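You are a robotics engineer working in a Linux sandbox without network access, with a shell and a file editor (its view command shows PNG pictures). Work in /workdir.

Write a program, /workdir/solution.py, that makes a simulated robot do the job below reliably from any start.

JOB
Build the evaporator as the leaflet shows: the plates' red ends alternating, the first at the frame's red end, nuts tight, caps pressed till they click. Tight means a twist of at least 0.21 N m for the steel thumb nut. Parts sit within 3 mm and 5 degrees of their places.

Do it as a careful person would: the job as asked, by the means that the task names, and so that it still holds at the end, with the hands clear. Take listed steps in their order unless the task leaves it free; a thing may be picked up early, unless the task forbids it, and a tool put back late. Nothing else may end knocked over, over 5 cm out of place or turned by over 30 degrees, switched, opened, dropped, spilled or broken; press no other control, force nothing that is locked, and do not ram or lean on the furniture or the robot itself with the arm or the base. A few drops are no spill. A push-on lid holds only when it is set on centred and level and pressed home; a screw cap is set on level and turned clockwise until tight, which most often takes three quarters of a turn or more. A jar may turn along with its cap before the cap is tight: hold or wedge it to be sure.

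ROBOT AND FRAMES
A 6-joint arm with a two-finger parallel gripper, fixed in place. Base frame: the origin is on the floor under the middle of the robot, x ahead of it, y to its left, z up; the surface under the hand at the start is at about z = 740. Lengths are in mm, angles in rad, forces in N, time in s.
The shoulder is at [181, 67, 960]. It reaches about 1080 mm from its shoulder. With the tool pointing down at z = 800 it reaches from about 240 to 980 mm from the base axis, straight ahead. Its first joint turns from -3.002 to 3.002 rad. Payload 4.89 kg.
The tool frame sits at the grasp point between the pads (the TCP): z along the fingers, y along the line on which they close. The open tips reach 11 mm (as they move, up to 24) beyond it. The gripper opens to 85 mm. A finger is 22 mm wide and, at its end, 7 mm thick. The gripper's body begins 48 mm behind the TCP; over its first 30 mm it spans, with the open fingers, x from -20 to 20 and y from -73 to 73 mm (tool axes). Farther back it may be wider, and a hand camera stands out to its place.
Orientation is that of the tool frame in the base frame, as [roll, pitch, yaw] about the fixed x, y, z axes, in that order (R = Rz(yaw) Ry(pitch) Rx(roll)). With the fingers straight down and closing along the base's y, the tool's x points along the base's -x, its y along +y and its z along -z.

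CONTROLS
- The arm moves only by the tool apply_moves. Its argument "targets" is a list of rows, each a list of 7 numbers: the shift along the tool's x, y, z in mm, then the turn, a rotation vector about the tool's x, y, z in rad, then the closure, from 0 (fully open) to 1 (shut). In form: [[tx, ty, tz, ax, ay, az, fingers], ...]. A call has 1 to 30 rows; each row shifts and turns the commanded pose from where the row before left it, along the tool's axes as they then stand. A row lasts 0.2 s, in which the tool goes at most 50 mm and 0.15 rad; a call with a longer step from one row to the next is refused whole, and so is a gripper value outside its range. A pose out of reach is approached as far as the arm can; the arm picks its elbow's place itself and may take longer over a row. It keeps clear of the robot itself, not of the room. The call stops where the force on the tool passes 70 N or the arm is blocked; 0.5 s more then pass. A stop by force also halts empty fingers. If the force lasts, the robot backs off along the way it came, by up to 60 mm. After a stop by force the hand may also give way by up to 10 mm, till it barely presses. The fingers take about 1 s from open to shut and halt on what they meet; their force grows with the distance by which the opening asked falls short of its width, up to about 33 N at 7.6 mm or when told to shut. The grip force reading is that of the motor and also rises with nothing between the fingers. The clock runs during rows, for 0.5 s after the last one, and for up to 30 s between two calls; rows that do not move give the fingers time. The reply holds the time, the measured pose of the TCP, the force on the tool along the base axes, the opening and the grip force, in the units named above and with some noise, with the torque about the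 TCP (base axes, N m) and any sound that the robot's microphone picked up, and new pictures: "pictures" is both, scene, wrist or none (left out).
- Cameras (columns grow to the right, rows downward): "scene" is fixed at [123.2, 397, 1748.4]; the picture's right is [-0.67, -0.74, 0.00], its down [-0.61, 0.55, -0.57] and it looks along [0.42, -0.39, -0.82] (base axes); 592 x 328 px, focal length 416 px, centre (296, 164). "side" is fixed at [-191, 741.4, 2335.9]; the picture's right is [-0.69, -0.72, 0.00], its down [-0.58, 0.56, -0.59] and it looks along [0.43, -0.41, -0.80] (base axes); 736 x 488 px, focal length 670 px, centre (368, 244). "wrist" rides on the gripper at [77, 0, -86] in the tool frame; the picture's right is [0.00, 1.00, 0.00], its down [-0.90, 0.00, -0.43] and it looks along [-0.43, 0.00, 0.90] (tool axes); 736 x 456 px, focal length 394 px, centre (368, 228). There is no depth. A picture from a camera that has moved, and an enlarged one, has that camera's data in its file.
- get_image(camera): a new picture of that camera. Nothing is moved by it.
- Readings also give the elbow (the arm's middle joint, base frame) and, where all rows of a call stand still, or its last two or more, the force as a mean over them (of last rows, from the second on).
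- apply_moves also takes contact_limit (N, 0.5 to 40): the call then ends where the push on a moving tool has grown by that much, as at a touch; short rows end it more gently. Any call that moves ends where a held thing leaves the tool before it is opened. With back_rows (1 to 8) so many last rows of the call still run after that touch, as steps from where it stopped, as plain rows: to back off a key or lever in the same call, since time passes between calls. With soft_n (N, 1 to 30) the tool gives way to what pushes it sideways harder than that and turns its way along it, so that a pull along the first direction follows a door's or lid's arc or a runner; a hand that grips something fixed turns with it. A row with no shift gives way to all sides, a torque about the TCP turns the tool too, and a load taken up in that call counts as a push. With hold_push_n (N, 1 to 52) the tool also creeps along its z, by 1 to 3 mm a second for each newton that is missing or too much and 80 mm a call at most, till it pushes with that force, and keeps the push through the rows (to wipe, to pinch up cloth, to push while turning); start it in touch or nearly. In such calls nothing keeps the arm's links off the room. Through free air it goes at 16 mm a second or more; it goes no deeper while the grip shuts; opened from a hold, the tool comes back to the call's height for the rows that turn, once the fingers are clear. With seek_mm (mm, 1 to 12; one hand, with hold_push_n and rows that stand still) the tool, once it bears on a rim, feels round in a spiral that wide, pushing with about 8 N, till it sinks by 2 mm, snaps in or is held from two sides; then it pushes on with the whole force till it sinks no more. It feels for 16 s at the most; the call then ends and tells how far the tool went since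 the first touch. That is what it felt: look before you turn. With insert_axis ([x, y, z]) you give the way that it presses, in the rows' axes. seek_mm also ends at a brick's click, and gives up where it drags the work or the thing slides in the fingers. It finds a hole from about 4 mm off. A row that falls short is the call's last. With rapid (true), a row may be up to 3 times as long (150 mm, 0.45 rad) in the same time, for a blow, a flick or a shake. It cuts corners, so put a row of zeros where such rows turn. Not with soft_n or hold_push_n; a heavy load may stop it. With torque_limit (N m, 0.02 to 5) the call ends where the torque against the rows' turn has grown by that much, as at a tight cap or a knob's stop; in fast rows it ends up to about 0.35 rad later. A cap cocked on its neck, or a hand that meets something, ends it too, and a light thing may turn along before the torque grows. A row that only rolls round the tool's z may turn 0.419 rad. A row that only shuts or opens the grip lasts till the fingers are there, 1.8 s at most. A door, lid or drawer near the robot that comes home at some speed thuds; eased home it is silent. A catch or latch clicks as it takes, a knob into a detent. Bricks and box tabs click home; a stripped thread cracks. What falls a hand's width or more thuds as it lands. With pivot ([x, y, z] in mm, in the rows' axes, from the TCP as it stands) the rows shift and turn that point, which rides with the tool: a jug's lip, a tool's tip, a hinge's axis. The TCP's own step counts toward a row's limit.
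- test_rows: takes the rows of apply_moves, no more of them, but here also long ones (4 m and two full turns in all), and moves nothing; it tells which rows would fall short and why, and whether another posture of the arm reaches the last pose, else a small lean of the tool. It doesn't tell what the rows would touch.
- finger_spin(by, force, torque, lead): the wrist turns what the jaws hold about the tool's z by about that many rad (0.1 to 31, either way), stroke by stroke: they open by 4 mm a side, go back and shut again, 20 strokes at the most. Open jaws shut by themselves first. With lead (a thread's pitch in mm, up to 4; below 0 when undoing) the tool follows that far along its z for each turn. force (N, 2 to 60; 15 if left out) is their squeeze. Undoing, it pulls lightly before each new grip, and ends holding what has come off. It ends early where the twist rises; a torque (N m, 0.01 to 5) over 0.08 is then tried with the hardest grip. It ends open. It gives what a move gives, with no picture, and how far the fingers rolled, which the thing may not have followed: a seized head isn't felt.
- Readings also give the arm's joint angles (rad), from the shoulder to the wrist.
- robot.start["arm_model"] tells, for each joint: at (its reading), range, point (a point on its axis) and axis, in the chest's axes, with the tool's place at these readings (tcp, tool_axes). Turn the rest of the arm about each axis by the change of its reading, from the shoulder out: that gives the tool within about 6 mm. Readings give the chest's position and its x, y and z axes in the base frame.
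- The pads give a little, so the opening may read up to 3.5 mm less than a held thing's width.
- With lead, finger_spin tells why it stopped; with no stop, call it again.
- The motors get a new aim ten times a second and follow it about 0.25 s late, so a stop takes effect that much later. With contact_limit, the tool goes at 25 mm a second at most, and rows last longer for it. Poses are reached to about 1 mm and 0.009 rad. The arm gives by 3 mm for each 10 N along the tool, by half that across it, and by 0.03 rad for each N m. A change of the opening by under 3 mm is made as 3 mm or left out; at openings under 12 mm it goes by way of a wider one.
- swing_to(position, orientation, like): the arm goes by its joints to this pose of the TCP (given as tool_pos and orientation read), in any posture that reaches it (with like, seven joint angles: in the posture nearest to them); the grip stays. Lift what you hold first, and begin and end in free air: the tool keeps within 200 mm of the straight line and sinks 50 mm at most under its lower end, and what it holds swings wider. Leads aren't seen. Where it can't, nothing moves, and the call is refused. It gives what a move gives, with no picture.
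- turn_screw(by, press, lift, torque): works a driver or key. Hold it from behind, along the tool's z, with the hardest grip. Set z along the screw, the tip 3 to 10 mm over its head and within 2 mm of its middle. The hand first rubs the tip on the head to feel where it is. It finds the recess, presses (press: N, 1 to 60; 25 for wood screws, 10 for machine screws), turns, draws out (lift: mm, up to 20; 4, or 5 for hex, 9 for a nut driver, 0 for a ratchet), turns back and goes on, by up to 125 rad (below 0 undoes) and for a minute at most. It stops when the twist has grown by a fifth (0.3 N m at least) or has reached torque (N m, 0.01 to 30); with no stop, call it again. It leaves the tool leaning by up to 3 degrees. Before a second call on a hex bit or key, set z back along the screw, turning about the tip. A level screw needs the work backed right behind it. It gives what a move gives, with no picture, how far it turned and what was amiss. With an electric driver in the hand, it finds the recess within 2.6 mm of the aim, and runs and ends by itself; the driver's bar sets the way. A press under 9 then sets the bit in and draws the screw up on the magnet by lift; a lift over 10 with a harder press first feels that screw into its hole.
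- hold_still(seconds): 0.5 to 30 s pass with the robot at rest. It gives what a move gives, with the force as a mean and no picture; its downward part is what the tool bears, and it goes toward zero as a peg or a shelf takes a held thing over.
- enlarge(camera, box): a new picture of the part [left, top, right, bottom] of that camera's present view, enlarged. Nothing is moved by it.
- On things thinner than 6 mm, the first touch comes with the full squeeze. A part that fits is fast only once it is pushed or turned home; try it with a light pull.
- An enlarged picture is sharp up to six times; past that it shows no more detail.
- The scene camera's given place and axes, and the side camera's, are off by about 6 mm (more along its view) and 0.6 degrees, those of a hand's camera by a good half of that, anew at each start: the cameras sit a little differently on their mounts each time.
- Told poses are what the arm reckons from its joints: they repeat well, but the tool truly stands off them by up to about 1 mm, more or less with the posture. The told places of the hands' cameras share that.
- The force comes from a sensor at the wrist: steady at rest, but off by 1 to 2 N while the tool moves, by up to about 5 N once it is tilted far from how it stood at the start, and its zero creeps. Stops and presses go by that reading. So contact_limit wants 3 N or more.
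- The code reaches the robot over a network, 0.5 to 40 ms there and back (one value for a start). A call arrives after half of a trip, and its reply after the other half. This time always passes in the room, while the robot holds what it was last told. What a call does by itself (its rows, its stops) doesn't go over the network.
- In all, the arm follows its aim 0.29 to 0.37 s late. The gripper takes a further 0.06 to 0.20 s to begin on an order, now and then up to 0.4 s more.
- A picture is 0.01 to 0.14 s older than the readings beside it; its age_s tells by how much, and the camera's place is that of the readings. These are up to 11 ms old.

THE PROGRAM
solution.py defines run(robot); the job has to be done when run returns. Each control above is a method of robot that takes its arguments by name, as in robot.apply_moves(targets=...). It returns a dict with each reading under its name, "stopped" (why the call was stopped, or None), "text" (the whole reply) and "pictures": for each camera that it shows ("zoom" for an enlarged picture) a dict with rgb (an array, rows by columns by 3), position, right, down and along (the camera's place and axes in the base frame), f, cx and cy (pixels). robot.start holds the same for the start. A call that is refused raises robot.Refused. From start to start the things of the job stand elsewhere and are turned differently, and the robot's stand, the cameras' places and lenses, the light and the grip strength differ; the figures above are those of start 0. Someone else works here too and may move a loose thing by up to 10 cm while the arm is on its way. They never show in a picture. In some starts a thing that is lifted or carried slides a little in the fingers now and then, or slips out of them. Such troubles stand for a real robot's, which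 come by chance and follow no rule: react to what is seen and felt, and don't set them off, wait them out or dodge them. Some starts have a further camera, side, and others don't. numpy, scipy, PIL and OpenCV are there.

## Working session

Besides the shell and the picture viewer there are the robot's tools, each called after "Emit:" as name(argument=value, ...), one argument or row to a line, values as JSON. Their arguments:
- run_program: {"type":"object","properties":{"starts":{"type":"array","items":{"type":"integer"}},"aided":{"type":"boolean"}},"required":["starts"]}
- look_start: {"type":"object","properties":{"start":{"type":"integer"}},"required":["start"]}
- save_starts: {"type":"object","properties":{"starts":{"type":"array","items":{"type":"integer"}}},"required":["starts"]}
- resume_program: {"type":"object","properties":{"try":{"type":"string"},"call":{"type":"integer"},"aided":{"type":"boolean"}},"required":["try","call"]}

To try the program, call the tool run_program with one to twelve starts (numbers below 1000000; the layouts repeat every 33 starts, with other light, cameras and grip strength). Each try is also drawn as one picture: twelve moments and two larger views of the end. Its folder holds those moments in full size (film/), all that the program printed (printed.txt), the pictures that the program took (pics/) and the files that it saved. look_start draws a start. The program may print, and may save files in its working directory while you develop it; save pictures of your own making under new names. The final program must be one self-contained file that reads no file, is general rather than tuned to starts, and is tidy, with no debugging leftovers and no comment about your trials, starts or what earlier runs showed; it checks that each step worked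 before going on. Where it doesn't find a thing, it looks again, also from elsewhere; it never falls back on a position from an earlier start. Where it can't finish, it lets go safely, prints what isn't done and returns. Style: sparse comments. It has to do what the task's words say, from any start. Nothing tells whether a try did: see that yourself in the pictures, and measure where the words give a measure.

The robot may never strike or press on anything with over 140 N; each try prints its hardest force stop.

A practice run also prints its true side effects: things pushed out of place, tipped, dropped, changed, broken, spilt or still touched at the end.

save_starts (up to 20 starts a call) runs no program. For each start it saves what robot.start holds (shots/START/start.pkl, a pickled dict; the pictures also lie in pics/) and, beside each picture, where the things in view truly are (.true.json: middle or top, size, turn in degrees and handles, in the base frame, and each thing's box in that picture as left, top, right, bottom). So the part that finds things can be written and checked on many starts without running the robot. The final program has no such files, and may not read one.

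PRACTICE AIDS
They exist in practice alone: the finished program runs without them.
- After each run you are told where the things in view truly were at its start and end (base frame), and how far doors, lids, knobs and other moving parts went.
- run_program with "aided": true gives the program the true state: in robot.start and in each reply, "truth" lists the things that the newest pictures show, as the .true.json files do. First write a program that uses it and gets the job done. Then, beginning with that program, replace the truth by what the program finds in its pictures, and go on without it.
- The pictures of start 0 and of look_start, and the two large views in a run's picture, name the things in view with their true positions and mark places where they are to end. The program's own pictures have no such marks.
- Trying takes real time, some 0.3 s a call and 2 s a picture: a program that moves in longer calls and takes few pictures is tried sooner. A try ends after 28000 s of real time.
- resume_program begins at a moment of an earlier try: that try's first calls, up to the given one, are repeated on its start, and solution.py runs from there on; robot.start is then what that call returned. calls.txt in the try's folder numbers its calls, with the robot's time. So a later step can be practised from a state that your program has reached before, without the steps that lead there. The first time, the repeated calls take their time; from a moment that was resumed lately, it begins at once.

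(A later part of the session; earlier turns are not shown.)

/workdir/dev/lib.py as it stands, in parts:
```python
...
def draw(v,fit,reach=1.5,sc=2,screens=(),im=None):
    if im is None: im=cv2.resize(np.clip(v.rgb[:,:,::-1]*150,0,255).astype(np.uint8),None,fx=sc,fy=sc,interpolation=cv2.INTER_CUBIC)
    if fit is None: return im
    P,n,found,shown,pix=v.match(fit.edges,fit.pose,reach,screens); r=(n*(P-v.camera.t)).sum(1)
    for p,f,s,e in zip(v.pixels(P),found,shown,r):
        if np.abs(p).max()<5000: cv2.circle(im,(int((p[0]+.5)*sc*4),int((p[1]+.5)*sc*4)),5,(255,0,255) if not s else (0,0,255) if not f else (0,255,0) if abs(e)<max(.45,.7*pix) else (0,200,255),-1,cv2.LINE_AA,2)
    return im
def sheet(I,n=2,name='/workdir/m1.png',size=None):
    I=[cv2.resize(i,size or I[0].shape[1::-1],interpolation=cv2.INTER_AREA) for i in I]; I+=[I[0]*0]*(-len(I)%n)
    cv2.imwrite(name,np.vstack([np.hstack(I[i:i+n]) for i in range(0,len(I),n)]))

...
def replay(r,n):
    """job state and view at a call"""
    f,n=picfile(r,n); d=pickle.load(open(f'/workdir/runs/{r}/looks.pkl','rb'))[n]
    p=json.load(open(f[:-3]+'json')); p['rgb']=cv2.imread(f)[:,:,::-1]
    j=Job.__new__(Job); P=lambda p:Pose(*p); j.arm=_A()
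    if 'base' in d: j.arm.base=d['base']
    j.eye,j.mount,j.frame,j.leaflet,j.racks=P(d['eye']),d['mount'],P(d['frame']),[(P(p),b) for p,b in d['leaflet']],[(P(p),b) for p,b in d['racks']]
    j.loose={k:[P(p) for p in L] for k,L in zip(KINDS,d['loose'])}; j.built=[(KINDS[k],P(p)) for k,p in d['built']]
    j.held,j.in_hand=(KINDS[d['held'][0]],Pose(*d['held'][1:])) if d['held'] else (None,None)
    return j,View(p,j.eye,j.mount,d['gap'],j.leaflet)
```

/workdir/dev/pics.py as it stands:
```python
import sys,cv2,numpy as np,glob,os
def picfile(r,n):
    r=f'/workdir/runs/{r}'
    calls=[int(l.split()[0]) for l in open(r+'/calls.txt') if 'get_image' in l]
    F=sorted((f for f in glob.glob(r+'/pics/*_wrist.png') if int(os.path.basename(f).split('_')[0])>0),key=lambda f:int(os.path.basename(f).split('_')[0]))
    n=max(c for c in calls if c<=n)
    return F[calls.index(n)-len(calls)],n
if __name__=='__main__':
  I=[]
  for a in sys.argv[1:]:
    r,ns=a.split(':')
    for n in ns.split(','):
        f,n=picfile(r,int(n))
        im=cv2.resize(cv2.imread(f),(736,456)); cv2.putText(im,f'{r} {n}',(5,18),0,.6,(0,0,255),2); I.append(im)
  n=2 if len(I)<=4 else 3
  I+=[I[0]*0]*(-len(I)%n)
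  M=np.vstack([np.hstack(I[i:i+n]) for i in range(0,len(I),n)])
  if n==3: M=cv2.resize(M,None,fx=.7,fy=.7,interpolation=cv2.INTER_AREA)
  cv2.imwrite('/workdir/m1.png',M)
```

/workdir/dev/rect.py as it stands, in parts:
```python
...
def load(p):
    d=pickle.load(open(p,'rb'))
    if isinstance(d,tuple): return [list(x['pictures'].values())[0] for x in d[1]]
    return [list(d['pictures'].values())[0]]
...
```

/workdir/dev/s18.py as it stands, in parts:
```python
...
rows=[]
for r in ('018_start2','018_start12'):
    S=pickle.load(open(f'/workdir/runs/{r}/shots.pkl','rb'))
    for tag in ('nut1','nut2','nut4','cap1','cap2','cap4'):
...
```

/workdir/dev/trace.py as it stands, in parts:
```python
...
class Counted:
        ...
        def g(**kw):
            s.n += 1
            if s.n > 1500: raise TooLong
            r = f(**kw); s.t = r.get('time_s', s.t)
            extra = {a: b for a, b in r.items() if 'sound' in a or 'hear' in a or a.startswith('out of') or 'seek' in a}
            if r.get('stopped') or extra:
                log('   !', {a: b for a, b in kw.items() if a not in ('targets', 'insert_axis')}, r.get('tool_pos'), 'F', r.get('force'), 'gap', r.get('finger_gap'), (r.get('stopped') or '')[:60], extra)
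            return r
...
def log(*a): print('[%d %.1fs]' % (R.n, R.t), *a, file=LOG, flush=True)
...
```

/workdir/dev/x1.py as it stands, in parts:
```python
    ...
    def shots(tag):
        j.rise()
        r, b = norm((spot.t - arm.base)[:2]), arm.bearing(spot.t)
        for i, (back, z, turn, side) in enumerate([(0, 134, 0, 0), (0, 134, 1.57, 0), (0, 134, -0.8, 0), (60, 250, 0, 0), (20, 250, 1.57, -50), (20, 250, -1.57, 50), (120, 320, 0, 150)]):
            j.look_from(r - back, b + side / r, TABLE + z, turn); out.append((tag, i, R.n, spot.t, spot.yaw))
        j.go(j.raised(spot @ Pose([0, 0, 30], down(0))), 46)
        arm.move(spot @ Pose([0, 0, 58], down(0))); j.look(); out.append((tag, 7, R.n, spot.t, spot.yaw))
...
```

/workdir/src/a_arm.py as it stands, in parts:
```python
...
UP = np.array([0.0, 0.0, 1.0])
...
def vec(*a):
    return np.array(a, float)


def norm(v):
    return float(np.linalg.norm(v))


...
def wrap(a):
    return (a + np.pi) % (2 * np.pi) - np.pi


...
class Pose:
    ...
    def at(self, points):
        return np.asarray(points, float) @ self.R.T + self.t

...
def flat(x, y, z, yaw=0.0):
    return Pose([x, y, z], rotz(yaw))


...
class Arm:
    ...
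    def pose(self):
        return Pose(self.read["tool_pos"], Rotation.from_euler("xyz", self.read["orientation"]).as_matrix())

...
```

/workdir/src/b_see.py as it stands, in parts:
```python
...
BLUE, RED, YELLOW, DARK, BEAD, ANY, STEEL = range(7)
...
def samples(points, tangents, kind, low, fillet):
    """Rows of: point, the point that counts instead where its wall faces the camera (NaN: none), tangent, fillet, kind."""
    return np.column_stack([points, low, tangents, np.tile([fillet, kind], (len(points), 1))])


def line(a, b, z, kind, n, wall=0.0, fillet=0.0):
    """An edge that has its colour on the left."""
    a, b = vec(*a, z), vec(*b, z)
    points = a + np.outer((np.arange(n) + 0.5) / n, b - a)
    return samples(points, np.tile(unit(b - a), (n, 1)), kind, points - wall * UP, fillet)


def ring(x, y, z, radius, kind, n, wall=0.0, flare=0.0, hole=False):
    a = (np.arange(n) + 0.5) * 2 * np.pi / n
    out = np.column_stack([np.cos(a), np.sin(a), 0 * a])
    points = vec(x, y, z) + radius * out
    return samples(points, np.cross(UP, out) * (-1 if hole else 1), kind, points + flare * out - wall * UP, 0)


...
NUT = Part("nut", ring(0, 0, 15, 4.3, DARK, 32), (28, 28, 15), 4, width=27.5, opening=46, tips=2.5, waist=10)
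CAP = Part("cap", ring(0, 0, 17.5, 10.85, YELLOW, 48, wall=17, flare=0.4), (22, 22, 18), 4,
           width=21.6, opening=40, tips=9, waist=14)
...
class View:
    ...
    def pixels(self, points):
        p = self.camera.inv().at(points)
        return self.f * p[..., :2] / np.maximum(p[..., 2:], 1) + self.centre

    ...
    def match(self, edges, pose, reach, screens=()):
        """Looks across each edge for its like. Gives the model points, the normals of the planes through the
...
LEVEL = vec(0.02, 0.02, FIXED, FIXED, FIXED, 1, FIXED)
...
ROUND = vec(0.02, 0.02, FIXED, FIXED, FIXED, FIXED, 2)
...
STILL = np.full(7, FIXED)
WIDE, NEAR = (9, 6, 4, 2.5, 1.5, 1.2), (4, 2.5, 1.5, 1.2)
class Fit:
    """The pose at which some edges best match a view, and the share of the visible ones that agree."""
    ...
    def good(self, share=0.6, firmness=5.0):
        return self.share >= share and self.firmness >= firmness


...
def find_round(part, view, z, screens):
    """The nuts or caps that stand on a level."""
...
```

View /workdir/m1.png

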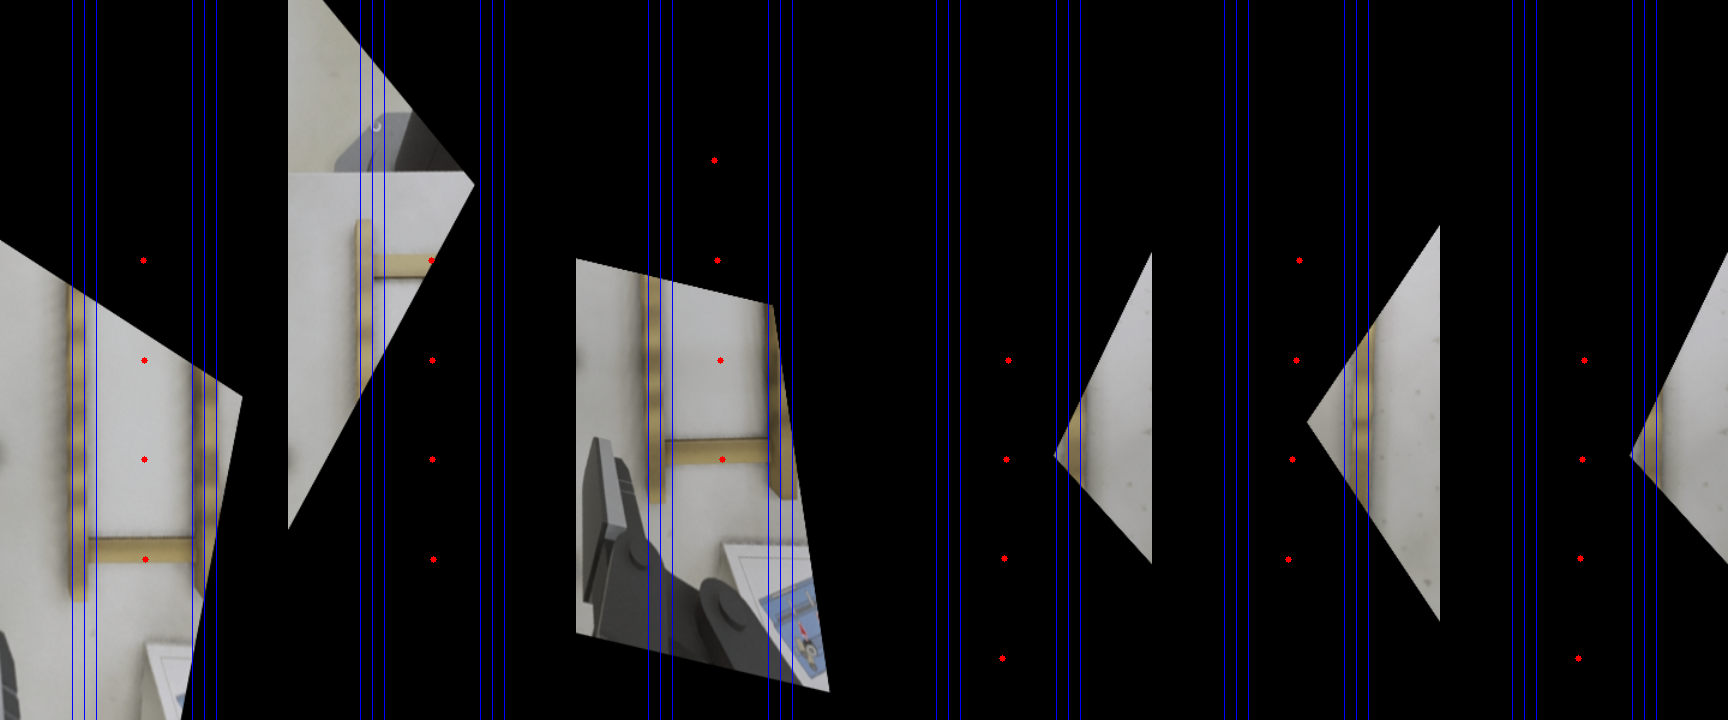

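```bash
cd /workdir && cp -r src /tmp/src_v2 && cat > dev/t3.py <<'E'
from lib import *
def roller(radius, half, kind):
    a = np.linspace(-1, 1, 12)
    out = np.column_stack([np.sin(a), 0 * a, np.cos(a)])
    ends = [samples(vec(0, s * half, radius) + radius * out, s * np.cross(out, [0, 1, 0]), kind,
                    vec(0, s * half, radius) + radius * out * (1 if kind == ANY else -1), 0) for s in (-1, 1)]
    return np.vstack(ends + [line((0, -s * (half - 1)), (0, s * (half - 1)), radius, kind, 10, fillet=radius) for s in (-1, 1)])
E={'nut':roller(13.6,4.5,ANY),'cap':roller(10.8,9,YELLOW)}
I=[]
for r in ('018_start2','018_start12'):
    S=pickle.load(open(f'/workdir/runs/{r}/shots.pkl','rb'))
    for t,i,n,st,yaw in S:
        j,v=replay(r,n)
        if t[:3]=='nut' and r!='018_start2': continue
        k=t[:3]; part=NUT if k=='nut' else CAP
        F=[Fit(E[k],flat(*st,a),v,LEVEL,WIDE[1:]) for a in np.arange(0,3.1,np.pi/8)]
        f=max(F,key=lambda f:f.count)
        up=Fit(part.edges,flat(*st),v,ROUND,WIDE[1:])
        inner=[Fit(ring(0,0,15,rr,ANY,32,wall=np.nan*0 if 0 else 0),up.pose,v,STILL,[0.8]).share for rr in (6.5,7.5,8,8.5,9,9.5,10.5)] if k=='nut' else [Fit(ring(0,0,18,rr,DARK,32),up.pose,v,STILL,[0.8]).share for rr in (6.5,7,7.5,8,8.5)]
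        print(r[4:],t,i,'lying %.2f n%d'%(f.share,f.count),f.pose.t[:2]-st[:2],'yaw %.0f'%np.degrees(wrap(2*(f.pose.yaw-yaw-np.pi/2))/2),sorted([g.count for g in F])[::-1][:6],'| up %.2f'%up.share,np.array(inner))
        if t[3]=='1':
            im=draw(v,f,sc=4); u=(v.pixels(st+8*UP)*4).astype(int); h=int(4*30*v.f/norm(st-v.camera.t))
            I.append(cv2.resize(im[u[1]-h:u[1]+h,u[0]-h:u[0]+h],(200,200)))
sheet(I,8)
E
python dev/t3.py
```

```text
start2 nut1 0 lying 0.57 n25 [ 3.89 -2.47] yaw 0 [25, 13, 12, 12, 11, 11] | up 0.38 [0.03 0.06 0.   0.09 0.12 0.09 0.09]
start2 nut1 1 lying 0.57 n25 [ 3.65 -1.9 ] yaw -1 [25, 24, 20, 18, 17, 15] | up 0.19 [0.16 0.19 0.12 0.12 0.12 0.12 0.12]
start2 nut1 2 lying 0.61 n27 [ 3.64 -2.26] yaw -2 [27, 17, 13, 11, 10, 10] | up 0.19 [0.16 0.03 0.09 0.12 0.16 0.16 0.03]
start2 nut1 3 lying 0.59 n26 [ 4.14 -2.62] yaw -0 [26, 20, 18, 17, 16, 15] | up 0.28 [0.09 0.16 0.28 0.31 0.28 0.19 0.06]
start2 nut1 4 lying 0.64 n28 [ 3.83 -2.1 ] yaw -2 [28, 28, 23, 21, 15, 14] | up 0.47 [0.12 0.16 0.19 0.19 0.12 0.09 0.22]
start2 nut1 5 lying 0.57 n25 [ 3.12 -2.93] yaw -10 [25, 23, 19, 16, 16, 15] | up 0.28 [0.12 0.09 0.   0.03 0.12 0.12 0.12]
start2 nut1 6 lying 0.75 n33 [ 4.91 -1.59] yaw -1 [33, 22, 20, 19, 18, 17] | up 0.34 [0.22 0.06 0.09 0.12 0.16 0.19 0.34]
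start2 nut1 7 lying 0.75 n33 [ 3.8  -1.66] yaw -0 [33, 32, 18, 17, 15, 15] | up 0.22 [0.12 0.22 0.19 0.06 0.16 0.22 0.12]
start2 nut2 0 lying 0.64 n28 [-1.56  2.36] yaw 13 [28, 25, 24, 20, 20, 17] | up 0.97 [0.41 0.12 0.31 1.   0.66 0.09 0.  ]
start2 nut2 1 lying 0.27 n12 [4.87 2.91] yaw -88 [12, 10, 10, 10, 9, 9] | up 1.00 [0.28 0.16 0.44 0.41 0.12 0.25 0.  ]
start2 nut2 2 lying 0.61 n27 [-1.85  3.32] yaw -67 [27, 23, 21, 20, 20, 17] | up 1.00 [0.19 0.19 0.5  0.84 0.44 0.25 0.06]
start2 nut2 3 lying 0.68 n30 [-1.49  2.44] yaw -54 [30, 29, 27, 27, 25, 24] | up 1.00 [0.31 0.22 0.34 0.53 0.44 0.25 0.16]
start2 nut2 4 lying 0.59 n26 [-3.59 -0.8 ] yaw 59 [26, 26, 23, 22, 22, 18] | up 1.00 [0.16 0.41 0.53 0.41 0.25 0.09 0.09]
start2 nut2 5 lying 0.64 n28 [2.65 1.25] yaw -90 [28, 28, 26, 24, 24, 20] | up 1.00 [0.12 0.   0.38 0.75 0.59 0.16 0.03]
start2 nut2 6 lying 0.73 n32 [-1.02  4.55] yaw -73 [32, 32, 30, 30, 29, 29] | up 0.97 [0.   0.66 0.84 0.91 0.53 0.22 0.06]
start2 nut2 7 lying 0.48 n21 [5.03 2.52] yaw -61 [21, 20, 18, 17, 15, 15] | up 1.00 [0.06 0.44 0.56 0.69 0.31 0.16 0.16]
start2 nut4 0 lying 0.34 n15 [ 1.96 -2.41] yaw 89 [15, 13, 13, 12, 11, 10] | up 1.00 [0. 0. 0. 0. 0. 0. 0.]
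start2 nut4 1 lying 0.34 n15 [-2.14 -1.89] yaw -13 [15, 12, 12, 11, 11, 11] | up 1.00 [0. 0. 0. 0. 0. 0. 0.]
start2 nut4 2 lying 0.41 n18 [ 0.35 -4.09] yaw 48 [18, 18, 17, 15, 14, 14] | up 1.00 [0. 0. 0. 0. 0. 0. 0.]
start2 nut4 3 lying 0.36 n16 [ 1.46 -3.18] yaw 65 [16, 15, 15, 14, 14, 14] | up 1.00 [0. 0. 0. 0. 0. 0. 0.]
start2 nut4 4 lying 0.27 n12 [-4.56 -3.36] yaw -13 [12, 12, 11, 10, 9, 8] | up 1.00 [0. 0. 0. 0. 0. 0. 0.]
start2 nut4 5 lying 0.48 n21 [-2.78 -2.09] yaw -16 [21, 20, 18, 15, 15, 14] | up 1.00 [0. 0. 0. 0. 0. 0. 0.]
start2 nut4 6 lying 0.57 n25 [-0.98 -0.92] yaw 25 [25, 24, 22, 21, 21, 21] | up 1.00 [0. 0. 0. 0. 0. 0. 0.]
start2 nut4 7 lying 0.50 n22 [ 0.01 -1.49] yaw 23 [22, 21, 21, 20, 20, 17] | up 1.00 [0. 0. 0. 0. 0. 0. 0.]
start2 cap1 0 lying 0.91 n40 [-1.38  1.  ] yaw -1 [40, 39, 38, 15, 15, 15] | up 0.17 [0.   0.   0.03 0.   0.03]
start2 cap1 1 lying 0.80 n35 [-1.7   0.94] yaw -1 [35, 35, 35, 34, 33, 17] | up 0.38 [0. 0. 0. 0. 0.]
start2 cap1 2 lying 0.95 n42 [-1.63  0.6 ] yaw -0 [42, 42, 42, 42, 24, 24] | up 0.23 [0.   0.   0.   0.06 0.19]
start2 cap1 3 lying 0.59 n26 [-1.52  0.88] yaw -3 [26, 25, 24, 22, 19, 18] | up 0.27 [0.   0.03 0.09 0.09 0.09]
start2 cap1 4 lying 0.77 n34 [-1.96  1.2 ] yaw -90 [34, 34, 33, 32, 30, 30] | up 0.46 [0. 0. 0. 0. 0.]
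start2 cap1 5 lying 0.91 n40 [-1.57  0.64] yaw -1 [40, 40, 38, 38, 37, 17] | up 0.50 [0.   0.   0.   0.03 0.16]
start2 cap1 6 lying 0.66 n29 [-1.44  1.19] yaw -5 [29, 29, 29, 25, 23, 23] | up 0.46 [0.09 0.12 0.16 0.22 0.16]
start2 cap1 7 lying 0.98 n43 [-2.01  0.66] yaw -0 [43, 43, 42, 42, 42, 13] | up 0.52 [0.   0.   0.   0.   0.16]
start2 cap2 0 lying 0.41 n18 [ 0.05 -0.52] yaw 61 [18, 16, 15, 15, 15, 13] | up 0.75 [0.19 0.38 0.28 0.25 0.22]
start2 cap2 1 lying 0.39 n17 [ 0.01 -0.41] yaw -29 [17, 16, 13, 13, 13, 12] | up 0.77 [0.22 0.34 0.22 0.12 0.25]
start2 cap2 2 lying 0.43 n19 [-1.67 -1.94] yaw -85 [19, 17, 17, 16, 13, 13] | up 0.77 [0.16 0.34 0.28 0.28 0.25]
start2 cap2 3 lying 0.55 n24 [ 0.4  -0.52] yaw 65 [24, 23, 23, 19, 19, 18] | up 0.83 [0.34 0.41 0.19 0.19 0.22]
start2 cap2 4 lying 0.52 n23 [ 0.52 -0.78] yaw -14 [23, 21, 20, 18, 15, 15] | up 0.83 [0.34 0.31 0.28 0.22 0.25]
start2 cap2 5 lying 0.52 n23 [ 0.34 -1.18] yaw -11 [23, 22, 20, 20, 20, 20] | up 0.77 [0.22 0.34 0.34 0.38 0.34]
start2 cap2 6 lying 0.80 n35 [ 0.07 -0.77] yaw 65 [35, 34, 33, 32, 22, 22] | up 0.81 [0.41 0.34 0.31 0.25 0.28]
start2 cap2 7 lying 0.61 n27 [-0.01 -0.4 ] yaw -12 [27, 27, 26, 23, 21, 13] | up 0.88 [0.25 0.38 0.25 0.25 0.25]
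start2 cap4 0 lying 0.55 n24 [-1.16  0.47] yaw 80 [24, 23, 22, 21, 11, 11] | up 1.00 [0. 0. 0. 0. 0.]
start2 cap4 1 lying 0.50 n22 [-1.52 -0.94] yaw -18 [22, 22, 21, 18, 17, 13] | up 1.00 [0. 0. 0. 0. 0.]
start2 cap4 2 lying 0.50 n22 [-0.13  0.54] yaw 35 [22, 21, 18, 15, 11, 11] | up 1.00 [0. 0. 0. 0. 0.]
start2 cap4 3 lying 0.68 n30 [-1.08  0.34] yaw 85 [30, 27, 27, 23, 17, 16] | up 0.98 [0.   0.   0.   0.   0.09]
start2 cap4 4 lying 0.61 n27 [-1.23 -0.76] yaw -32 [27, 25, 25, 24, 16, 13] | up 1.00 [0. 0. 0. 0. 0.]
start2 cap4 5 lying 0.57 n25 [0.81 0.21] yaw 1 [25, 24, 24, 22, 20, 16] | up 0.98 [0. 0. 0. 0. 0.]
start2 cap4 6 lying 0.70 n31 [-0.37  0.96] yaw 57 [31, 30, 28, 27, 23, 21] | up 1.00 [0.   0.   0.   0.12 0.28]
start2 cap4 7 lying 0.68 n30 [0.71 0.76] yaw 1 [30, 30, 30, 23, 19, 14] | up 1.00 [0. 0. 0. 0. 0.]
start12 cap1 0 lying 0.98 n43 [ 1.63 -3.36] yaw -0 [43, 43, 43, 15, 15, 15] | up 0.15 [0.   0.   0.09 0.19 0.19]
start12 cap1 1 lying 0.55 n24 [ 1.86 -3.43] yaw 0 [24, 24, 24, 23, 20, 18] | up 0.29 [0.   0.   0.   0.09 0.09]
start12 cap1 2 lying 0.95 n42 [ 1.58 -3.5 ] yaw 0 [42, 41, 41, 41, 22, 22] | up 0.27 [0.03 0.06 0.06 0.06 0.19]
start12 cap1 3 lying 1.00 n44 [ 1.92 -3.38] yaw -1 [44, 44, 44, 43, 19, 17] | up 0.23 [0.   0.   0.   0.06 0.16]
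start12 cap1 4 lying 0.77 n34 [ 1.28 -3.11] yaw -89 [34, 33, 32, 30, 30, 29] | up 0.46 [0.   0.   0.   0.03 0.03]
start12 cap1 5 lying 0.98 n43 [ 1.65 -3.49] yaw -0 [43, 43, 43, 43, 42, 23] | up 0.50 [0.   0.   0.   0.   0.09]
start12 cap1 6 lying 0.93 n41 [ 2.06 -3.43] yaw 0 [41, 41, 41, 41, 23, 20] | up 0.50 [0.09 0.16 0.16 0.22 0.22]
start12 cap1 7 lying 0.98 n43 [ 1.59 -3.23] yaw -0 [43, 42, 42, 42, 19, 14] | up 0.52 [0.06 0.06 0.03 0.03 0.16]
start12 cap2 0 lying 0.36 n16 [-0.84 -1.29] yaw -39 [16, 15, 14, 13, 13, 12] | up 0.75 [0.06 0.28 0.38 0.25 0.25]
start12 cap2 1 lying 0.39 n17 [-0.92  0.84] yaw -30 [17, 15, 14, 14, 13, 13] | up 0.77 [0.   0.31 0.41 0.25 0.22]
start12 cap2 2 lying 0.34 n15 [-0.65  0.55] yaw 26 [15, 14, 14, 14, 13, 12] | up 0.79 [0.03 0.31 0.34 0.28 0.25]
start12 cap2 3 lying 0.55 n24 [-0.79  0.64] yaw 68 [24, 24, 23, 23, 22, 21] | up 0.83 [0.25 0.38 0.38 0.25 0.19]
start12 cap2 4 lying 0.52 n23 [-1.25  0.74] yaw -33 [23, 22, 22, 17, 17, 16] | up 0.85 [0.22 0.34 0.47 0.28 0.22]
start12 cap2 5 lying 0.59 n26 [-2.87 -0.39] yaw 72 [26, 23, 22, 21, 20, 16] | up 0.85 [0.09 0.28 0.44 0.41 0.31]
start12 cap2 6 lying 0.82 n36 [-0.74  0.47] yaw 48 [36, 35, 35, 34, 21, 19] | up 0.96 [0.38 0.44 0.47 0.34 0.34]
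start12 cap2 7 lying 0.59 n26 [-0.73  0.98] yaw -16 [26, 25, 23, 20, 19, 13] | up 0.85 [0.25 0.38 0.25 0.41 0.56]
start12 cap4 0 lying 0.55 n24 [-1.56  1.18] yaw 81 [24, 24, 23, 15, 15, 14] | up 1.00 [0. 0. 0. 0. 0.]
start12 cap4 1 lying 0.59 n26 [-1.5  -0.89] yaw -8 [26, 26, 25, 17, 10, 10] | up 1.00 [0. 0. 0. 0. 0.]
start12 cap4 2 lying 0.55 n24 [-0.65  1.16] yaw 37 [24, 24, 24, 16, 16, 13] | up 1.00 [0. 0. 0. 0. 0.]
start12 cap4 3 lying 0.70 n31 [-1.41  0.8 ] yaw 78 [31, 31, 30, 29, 24, 17] | up 1.00 [0. 0. 0. 0. 0.]
start12 cap4 4 lying 0.66 n29 [-1.91 -0.48] yaw -22 [29, 27, 27, 23, 19, 15] | up 1.00 [0. 0. 0. 0. 0.]
start12 cap4 5 lying 0.66 n29 [0.29 0.8 ] yaw 5 [29, 28, 27, 25, 20, 20] | up 1.00 [0. 0. 0. 0. 0.]
start12 cap4 6 lying 0.93 n41 [-0.58  1.74] yaw 57 [41, 41, 41, 40, 19, 19] | up 1.00 [0. 0. 0. 0. 0.]
start12 cap4 7 lying 0.68 n30 [0.79 1.34] yaw -2 [30, 30, 30, 17, 16, 14] | up 1.00 [0. 0. 0. 0. 0.]
```

View /workdir/m1.png

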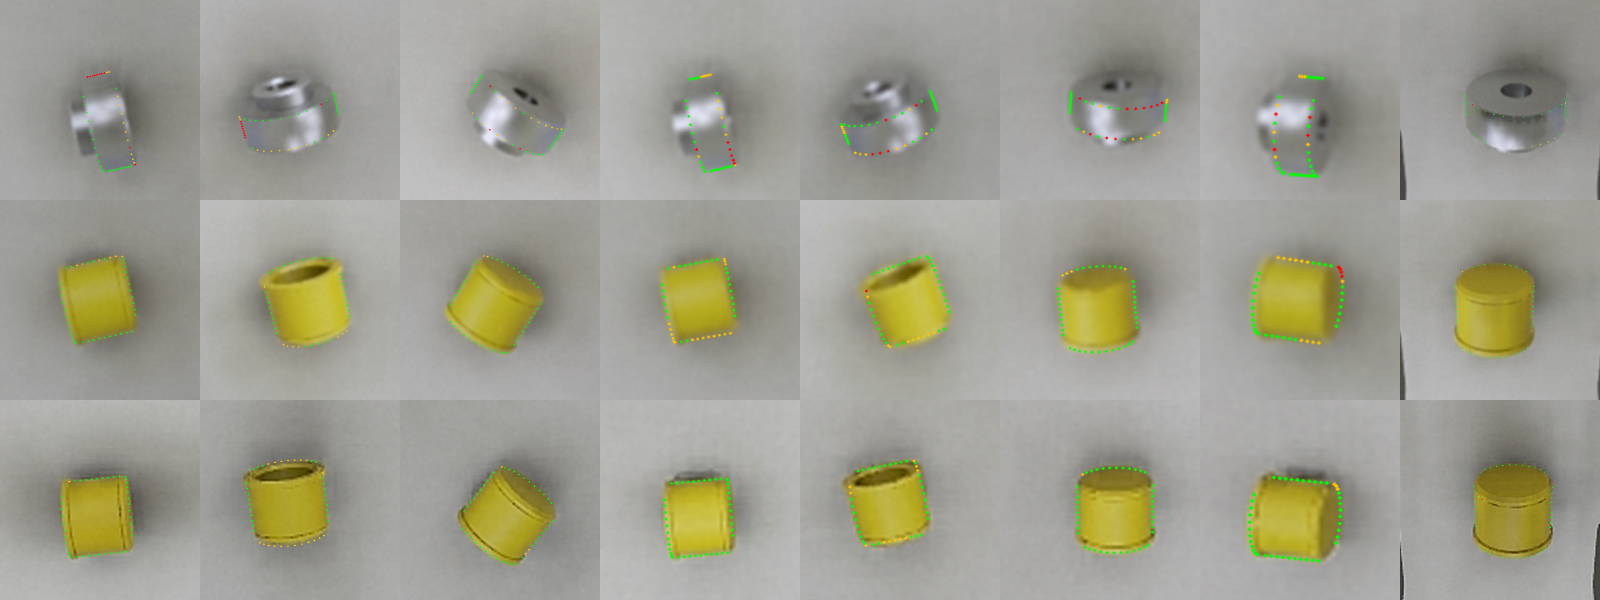

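```bash
cd /workdir && cat > dev/t4.py <<'E'
from lib import *
import re
def roller(radius, half, kind, spread=1):
    a = np.linspace(-spread, spread, 12)
    out = np.column_stack([np.sin(a), 0 * a, np.cos(a)])
    ends = [samples(vec(0, s * half, radius) + radius * out, s * np.cross(out, [0, 1, 0]), kind,
                    vec(0, s * half, radius) + radius * out * (1 if kind == ANY else -1), 0) for s in (-1, 1)]
    return np.vstack(ends + [line((0, -s * (half - 1)), (0, s * (half - 1)), radius, kind, 10, fillet=radius) for s in (-1, 1)])
S={r:pickle.load(open(f'/workdir/runs/{r}/shots.pkl','rb')) for r in ('018_start2','018_start12')}
V=[(replay('018_start2',n)[1],st,yaw) for t,i,n,st,yaw in S['018_start2'] if t=='nut1']
for R_ in (13.3,13.6,13.9):
  for h in (4.2,4.6,5,5.4):
    print(R_,h,np.array([Fit(roller(R_,h,ANY),flat(*(st+[3.8,-2.2,0]),yaw+np.pi/2),v,LEVEL).share for v,st,yaw in V]))
V=[(replay(r,n)[1],st,yaw) for r in S for t,i,n,st,yaw in S[r] if t=='cap1']
for R_ in (10.6,10.85,11.1):
  for h in (8.6,8.8,9):
    print(R_,h,np.array([Fit(roller(R_,h,YELLOW),flat(*(st),yaw+np.pi/2),v,LEVEL,WIDE[1:]).share for v,st,yaw in V]))
def rough(part,pose,v):
    e=ring(0,0,15,8.5,ANY,32) if part is NUT else ring(0,0,18,7.0,ANY,32)
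    _,_,found,shown,_=v.match(e,pose,1.2); return found.sum()/max(1,shown.sum())
for r in S:
  for t,i,n,st,yaw in S[r]:
    if t[3]=='2' and (t[:3]=='cap' or r=='018_start2'):
        j,v=replay(r,n); part=NUT if t[:3]=='nut' else CAP
        f=[p for p in find_round(part,v,740,[]) if norm(p.t-st)<10]
        print(t,i,len(f),'%.2f'%rough(part,Fit(part.edges,flat(*st),v,ROUND,WIDE[1:]).pose,v))
for r in sorted(os.listdir('/workdir/runs')):
    if r[:3] not in('016','017'): continue
    L=sorted(pickle.load(open(f'/workdir/runs/{r}/looks.pkl','rb')))
    out=[]
    for l in open(f'/workdir/runs/{r}/log.txt'):
        m=re.match(r'\[(\d+) .*take (nut|cap) \[(.*?)\]',l)
        if m:
            part=NUT if m[2]=='nut' else CAP; p=flat(*map(float,m[3].split()))
            o=[]
            for n in [n for n in L if n>int(m[1])][:3]:
                j,v=replay(r,n); p=Fit(part.edges,p,v,ROUND).pose; o.append(round(rough(part,p,v),2))
            out.append((m[2],*o))
    print(r,out)
E
python dev/t4.py
```

```text
13.3 4.2 [0.52 0.41 0.36 0.68 0.57 0.55 0.75 0.45]
13.3 4.6 [0.55 0.55 0.41 0.64 0.7  0.66 0.8  0.64]
13.3 5 [0.73 0.77 0.64 0.75 0.82 0.64 0.82 0.77]
13.3 5.4 [0.68 0.7  0.61 0.77 0.77 0.61 0.82 0.66]
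13.6 4.2 [0.52 0.43 0.66 0.61 0.57 0.57 0.68 0.66]
13.6 4.6 [0.52 0.66 0.66 0.57 0.66 0.59 0.77 0.86]
13.6 5 [0.7  0.8  0.8  0.66 0.8  0.64 0.82 0.91]
13.6 5.4 [0.66 0.61 0.8  0.73 0.77 0.61 0.84 0.8 ]
13.9 4.2 [0.5  0.43 0.59 0.52 0.48 0.5  0.57 0.64]
13.9 4.6 [0.5  0.64 0.7  0.48 0.57 0.48 0.68 0.77]
13.9 5 [0.7  0.73 0.77 0.55 0.68 0.55 0.77 0.82]
13.9 5.4 [0.64 0.52 0.75 0.64 0.7  0.5  0.77 0.68]
10.6 8.6 [1.   0.95 0.86 0.95 0.93 0.98 0.91 0.89 0.57 0.95 0.75 1.   1.   0.86 0.98 0.55]
10.6 8.8 [1.   0.93 0.98 0.91 0.93 0.95 0.89 0.95 0.84 0.84 0.8  1.   0.98 1.   0.95 0.82]
10.6 9 [1.   0.84 0.95 0.77 0.86 0.95 0.77 0.93 0.98 0.66 0.93 1.   0.8  1.   0.95 0.95]
10.85 8.6 [0.86 0.86 0.86 0.73 0.77 0.82 0.68 0.98 0.61 0.93 0.64 0.89 0.98 0.93 0.91 0.82]
10.85 8.8 [0.86 0.8  0.84 0.7  0.73 0.84 0.61 0.98 0.82 0.77 0.75 0.95 0.84 1.   0.93 0.98]
10.85 9 [0.8  0.77 0.91 0.48 0.64 0.86 0.5  0.95 0.91 0.55 0.91 0.95 0.59 0.98 0.93 0.95]
11.1 8.6 [0.73 0.57 0.59 0.73 0.55 0.57 0.64 0.75 0.45 0.52 0.5  0.66 0.59 0.66 0.66 0.59]
11.1 8.8 [0.57 0.48 0.61 0.7  0.5  0.57 0.57 0.75 0.66 0.41 0.59 0.64 0.55 0.64 0.68 0.59]
11.1 9 [0.7  0.39 0.52 0.43 0.52 0.34 0.43 0.59 0.77 0.36 0.57 0.77 0.48 0.61 0.7  0.61]
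nut2 0 0 1.00
nut2 1 0 0.59
nut2 2 0 1.00
nut2 3 0 0.69
nut2 4 1 0.62
nut2 5 0 0.81
nut2 6 0 1.00
nut2 7 0 0.75
cap2 0 1 0.75
cap2 1 1 0.78
cap2 2 1 0.66
cap2 3 1 0.56
cap2 4 1 0.66
cap2 5 1 0.56
cap2 6 1 0.66
cap2 7 1 0.81
cap2 0 1 0.91
cap2 1 1 0.81
cap2 2 1 0.66
cap2 3 1 0.62
cap2 4 1 0.62
cap2 5 1 0.66
cap2 6 1 0.75
cap2 7 1 0.72
016_start1 [('nut', 0.03, 0.22, 0.0), ('nut', 0.0, 0.0, 0.0), ('nut', 0.0, 0.0, 0.0), ('nut', 0.0, 0.0, 0.0), ('nut', 0.0, 0.0, 0.0), ('nut', 0.0, 0.0, 0.0)]
016_start11 [('nut', 0.09, 0.0, 0.0), ('nut', 0.0, 0.16, 0.06), ('nut', 0.09, 0.0, 0.0), ('nut', 0.12, 0.09, 0.12), ('nut', 0.0, 0.0, 0.0), ('nut', 0.0, 0.0, 0.0), ('nut', 0.0, 0.0, 0.0), ('nut', 0.16, 0.38, 0.28)]
016_start12 [('nut', 0.12, 0.0, 0.0), ('nut', 0.0, 0.03, 0.0), ('nut', 0.0, 0.0, 0.0), ('nut', 0.0, 0.0, 0.0), ('nut', 0.12, 0.16, 0.0), ('nut', 0.09, 0.0, 0.09), ('nut', 0.09, 0.0, 0.0), ('nut', 0.09, 0.09, 0.12), ('nut', 0.0, 0.0, 0.0), ('nut', 0.22, 0.0, 0.0), ('nut', 0.0, 0.0, 0.0), ('nut', 0.0, 0.0, 0.0)]
016_start16 [('nut', 0.06, 0.0, 0.06), ('nut', 0.19, 0.0, 0.0), ('nut', 0.09, 0.0, 0.0), ('nut', 0.0, 0.0, 0.0), ('nut', 0.12, 0.0, 0.16), ('nut', 0.0, 0.0, 0.0), ('nut', 0.0, 0.0, 0.0), ('nut', 0.0, 0.0, 0.0), ('nut', 0.12, 0.0, 0.0), ('nut', 0.0, 0.0, 0.0)]
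016_start2 [('nut', 0.16, 0.0, 0.0), ('nut', 0.03, 0.0, 0.0), ('nut', 0.0, 0.0, 0.0), ('nut', 0.0, 0.0, 0.0), ('nut', 0.0, 0.0, 0.0), ('nut', 0.0, 0.0, 0.0)]
016_start3 [('nut', 0.03, 0.0, 0.0), ('nut', 0.12, 0.0, 0.0), ('nut', 0.0, 0.03, 0.0), ('nut', 0.0, 0.0, 0.0), ('nut', 0.0, 0.0, 0.0), ('nut', 0.0, 0.0, 0.0), ('nut', 0.0, 0.0, 0.0)]
016_start4 [('nut', 0.06, 0.0, 0.0), ('nut', 0.0, 0.0, 0.0), ('nut', 0.0, 0.0, 0.0), ('nut', 0.0, 0.0, 0.0), ('nut', 0.0, 0.0, 0.0)]
016_start9 [('nut', 0.16, 0.0, 0.0), ('nut', 0.12, 0.0, 0.0), ('nut', 0.03, 0.0, 0.0), ('nut', 0.0, 0.03, 0.0), ('nut', 0.0, 0.0, 0.0), ('nut', 0.0, 0.0, 0.0), ('nut', 0.0, 0.03, 0.0)]
017_start12 [('nut', 0.0, 0.0, 0.0), ('nut', 0.19, 0.06, 0.28), ('nut', 0.0, 0.0, 0.0), ('nut', 0.0, 0.0, 0.0), ('nut', 0.97, 1.0, 0.94), ('nut', 0.0, 0.0, 0.0)]
017_start16 [('nut', 0.0, 0.0, 0.0), ('nut', 0.0, 0.0, 0.0), ('nut', 0.0, 0.0, 0.0), ('nut', 0.0, 0.0, 0.0), ('cap', 0.0, 0.0, 0.0), ('cap', 0.0, 0.0, 0.0)]
017_start2 [('nut', 0.0, 0.0, 0.0), ('nut', 0.0, 0.0, 0.0), ('nut', 0.0, 0.0, 0.0), ('nut', 0.0, 0.0, 0.0), ('nut', 0.0, 0.0, 0.0), ('cap', 0.0, 0.0, 0.0), ('cap', 0.0, 0.0, 0.0), ('cap', 0.0, 0.0, 0.0), ('cap', 0.0, 0.0, 0.0)]
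017_start4 [('nut', 0.0, 0.0, 0.0), ('nut', 0.0, 0.0, 0.0), ('nut', 0.0, 0.0, 0.0), ('nut', 0.0, 0.0, 0.0), ('cap', 0.0, 0.03, 0.12), ('cap', 0.0, 0.0, 0.06), ('cap', 0.0, 0.0, 0.16), ('cap', 0.0, 0.06, 0.09)]
```

```bash
cd /workdir && cat > dev/t5.py <<'E'
from lib import *
import re
S={r:pickle.load(open(f'/workdir/runs/{r}/shots.pkl','rb')) for r in ('018_start2','018_start12')}
def rough(part,pose,view):
    x,y=np.mgrid[-12:12.1:.4,-12:12.1:.4]; r=np.hypot(x,y)
    uv=view.pixels(pose.at(np.dstack([x,y,0*x+part.height]))).astype(np.float32)
    face=cv2.GaussianBlur(cv2.remap(view.layers[BEAD],uv[...,0],uv[...,1],cv2.INTER_LINEAR),(0,0),1.2)
    i=(r>6.5)&(r<10.5) if part is NUT else r<8.8
    A=np.column_stack([np.ones(i.sum()),x[i],y[i]])
    return int(1000*np.std(face[i]-A@np.linalg.lstsq(A,face[i],rcond=None)[0]))
for r in S:
  for tag in ('nut2','cap2','nut4','cap4'):
    if tag[:3]=='nut' and r!='018_start2': continue
    part=NUT if tag[:3]=='nut' else CAP; o=[]
    for t,i,n,st,yaw in S[r]:
      if t==tag:
        j,v=replay(r,n); o.append(rough(part,Fit(part.edges,flat(*st),v,ROUND,WIDE[1:]).pose,v))
    print(tag,o)
for r in sorted(os.listdir('/workdir/runs')):
    if r[:3] not in('016','017'): continue
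    L=sorted(pickle.load(open(f'/workdir/runs/{r}/looks.pkl','rb')))
    out=[]
    for l in open(f'/workdir/runs/{r}/log.txt'):
        m=re.match(r'\[(\d+) .*take (nut|cap) \[(.*?)\]',l)
        if m:
            part=NUT if m[2]=='nut' else CAP; p=flat(*map(float,m[3].split()))
            o=[]
            for n in [n for n in L if n>int(m[1])][:3]:
                j,v=replay(r,n); f=Fit(part.edges,p,v,ROUND); p=f.pose; o.append(rough(part,p,v) if f.good() else -1)
            if max(o)>0: out.append((m[2][0],int(m[1]),*o))
    print(r,out)
E
python dev/t5.py
```

```text
nut2 [90, 77, 76, 84, 76, 79, 99, 85]
cap2 [188, 194, 203, 185, 193, 222, 179, 162]
nut4 [4, 5, 6, 3, 4, 4, 4, 8]
cap4 [5, 4, 3, 10, 7, 8, 14, 8]
cap2 [200, 163, 195, 213, 203, 208, 240, 156]
cap4 [15, 5, 4, 4, 5, 4, 5, 13]
016_start1 [('n', 258, 14, 30, 11), ('n', 324, 17, 29, 11), ('n', 385, 22, 21, 12), ('n', 448, 10, 17, 11)]
016_start11 [('n', 236, 19, 31, 19), ('n', 307, 22, 25, 13), ('n', 377, 4, 7, 5), ('n', 445, 56, 122, 152)]
016_start12 [('n', 264, 16, 33, 22), ('n', 328, 12, 22, 16), ('n', 391, 21, 24, 11), ('n', 477, 34, 10, 22)]
016_start16 [('n', 284, 12, 14, 10), ('n', 350, 16, 3, 3), ('n', 352, 12, 16, 10), ('n', 415, 19, 18, 10), ('n', 485, 8, 13, 11)]
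016_start2 [('n', 223, 4, 9, 10), ('n', 288, 4, 12, 10), ('n', 352, 4, 10, 10), ('n', 556, 4, 7, 8)]
016_start3 [('n', 259, 23, 40, 17), ('n', 326, 21, 28, 14), ('n', 385, 5, 13, 15), ('n', 449, 7, 10, 10)]
016_start4 [('n', 230, 24, 25, 15), ('n', 302, 7, 12, 11), ('n', 371, 6, 9, 9), ('n', 441, 5, 9, 9)]
016_start9 [('n', 254, 2, 54, 29), ('n', 328, 3, 12, 15), ('n', 394, 3, 46, 22), ('n', 453, 4, 37, 21)]
017_start12 [('n', 222, 20, 35, 23), ('n', 290, 13, 22, 16), ('n', 307, 23, 22, 13), ('n', 372, 61, 104, 147), ('n', 438, 37, 10, 21)]
017_start16 [('n', 227, 19, 17, 9), ('n', 296, 16, 17, 10), ('n', 361, 8, 20, 10), ('n', 429, 8, 13, 12), ('c', 736, 4, 12, 23), ('c', 759, 7, 11, 23)]
017_start2 [('n', 225, 4, -1, -1), ('n', 235, 4, 11, 10), ('n', 303, 5, 19, 12), ('n', 367, 4, 9, 9), ('n', 434, 4, 8, 7), ('c', 705, 4, 8, 22), ('c', 727, 3, 8, 16), ('c', 751, 4, 8, 16), ('c', 776, 4, 7, 18)]
017_start4 [('n', 215, 23, 24, 15), ('n', 283, 6, 12, 10), ('n', 350, 8, 9, 10), ('n', 416, 5, 8, 9), ('c', 702, 5, 16, 31), ('c', 724, 4, 9, 28), ('c', 747, 6, 15, 27), ('c', 768, 5, 13, 36)]
```

```bash
cd /workdir && grep -n -A6 "^\[44[0-9]\|^\[45[0-9]" runs/016_start11/log.txt | cut -c1-220 | head -30; python dev/pics.py 016_start11:448,456 016_start9:262 017_start12:382
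```

```text
152:[444 646.6s]    stroke [3.8, 0.0] [0.01] F [ 0.3  0.7 -0.5]
153:[445 648.0s] MOUNT nut [-33.  46.  68.]
154:[445 648.0s]  take nut [ 999.9 -290.2  740. ] y-0.0 tilt0.0
155:[454 658.4s]    held True share 0.94 n 30 firm 13 z 740.0 moved [0.4, 0.28, -0.0] [-0.  0.  0.] gap 28.2
156:[455 660.6s]  take -> True share 0.94 n 30 firm 13 z 740.0 gap 28.2 lean 0.30 roll 2.55
157:[457 664.5s]    held False share 0.22 n 7 firm 1 z 848.8 moved [0.0, 0.0, 0.0] [0. 0. 0.] gap 28.2
158:[457 664.5s]    frame True share 0.94 n 81 firm 33 z 740.5 moved [0.0, 0.0] 0.0
159-[465 674.3s]    ! apply_moves {'contact_limit': 5} [595.1, -532.9, 836.6] F [0.0, -1.1, 1.1] gap 28.2 stopped in row 6: the force on the tool changed by as much as was asked; the commanded pose now lies on the ro {}
160-[465 674.3s]  placed: over by 0.2 F [ 0.  -1.1  1.1]
161-[469 680.8s]    frame False share 1.00 n 4 firm 0 z 740.0 moved [0.0, 0.0] 0.0
162-[469 680.8s] FIND FRAME
163-[472 687.4s]    frame True share 0.74 n 64 firm 21 z 740.7 moved [0.0, 0.0] 0.0
164-[474 692.8s]    frame False share 0.00 n 0 firm 0 z 740.0 moved [0.0, 0.0] 0.0
--
2535:[4400 10096.9s]    frame True share 0.76 n 66 firm 21 z 740.8 moved [0.0, 0.0] 0.0
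2536:[4402 10102.3s]    frame False share 0.00 n 0 firm 0 z 740.0 moved [0.0, 0.0] 0.0
2537:[4402 10102.3s] FIND FRAME
2538:[4405 10108.9s]    frame True share 0.69 n 98 firm 21 z 741.5 moved [0.0, 0.0] 0.0
2539:[4407 10114.3s]    frame False share 0.00 n 0 firm 0 z 740.0 moved [0.0, 0.0] 0.0
2540:[4407 10114.3s] FIND FRAME
2541:[4410 10120.9s]    frame True share 0.70 n 100 firm 22 z 741.5 moved [0.14, 0.04] -0.02
2542:[4412 10126.3s]    frame False share 0.00 n 0 firm 0 z 740.0 moved [0.0, 0.0] 0.0
2543:[4412 10126.3s] FIND FRAME
2544:[4415 10132.9s]    frame True share 0.73 n 104 firm 23 z 741.4 moved [-0.32, 0.15] 0.01
2545:[4417 10138.3s]    frame False share 0.00 n 0 firm 0 z 740.0 moved [0.0, 0.0] -0.0
2546:[4417 10138.3s] FIND FRAME
2547:[4420 10144.9s]    frame True share 0.69 n 99 firm 22 z 741.5 moved [0.0, 0.0] -0.0
2548:[4422 10150.3s]    frame False share 1.00 n 3 firm 0 z 740.0 moved [0.0, 0.0] -0.0
2549:[4422 10150.3s] FIND FRAME
2550:[4425 10156.9s]    frame True share 0.66 n 76 firm 22 z 741.5 moved [0.0, 0.0] -0.0
```

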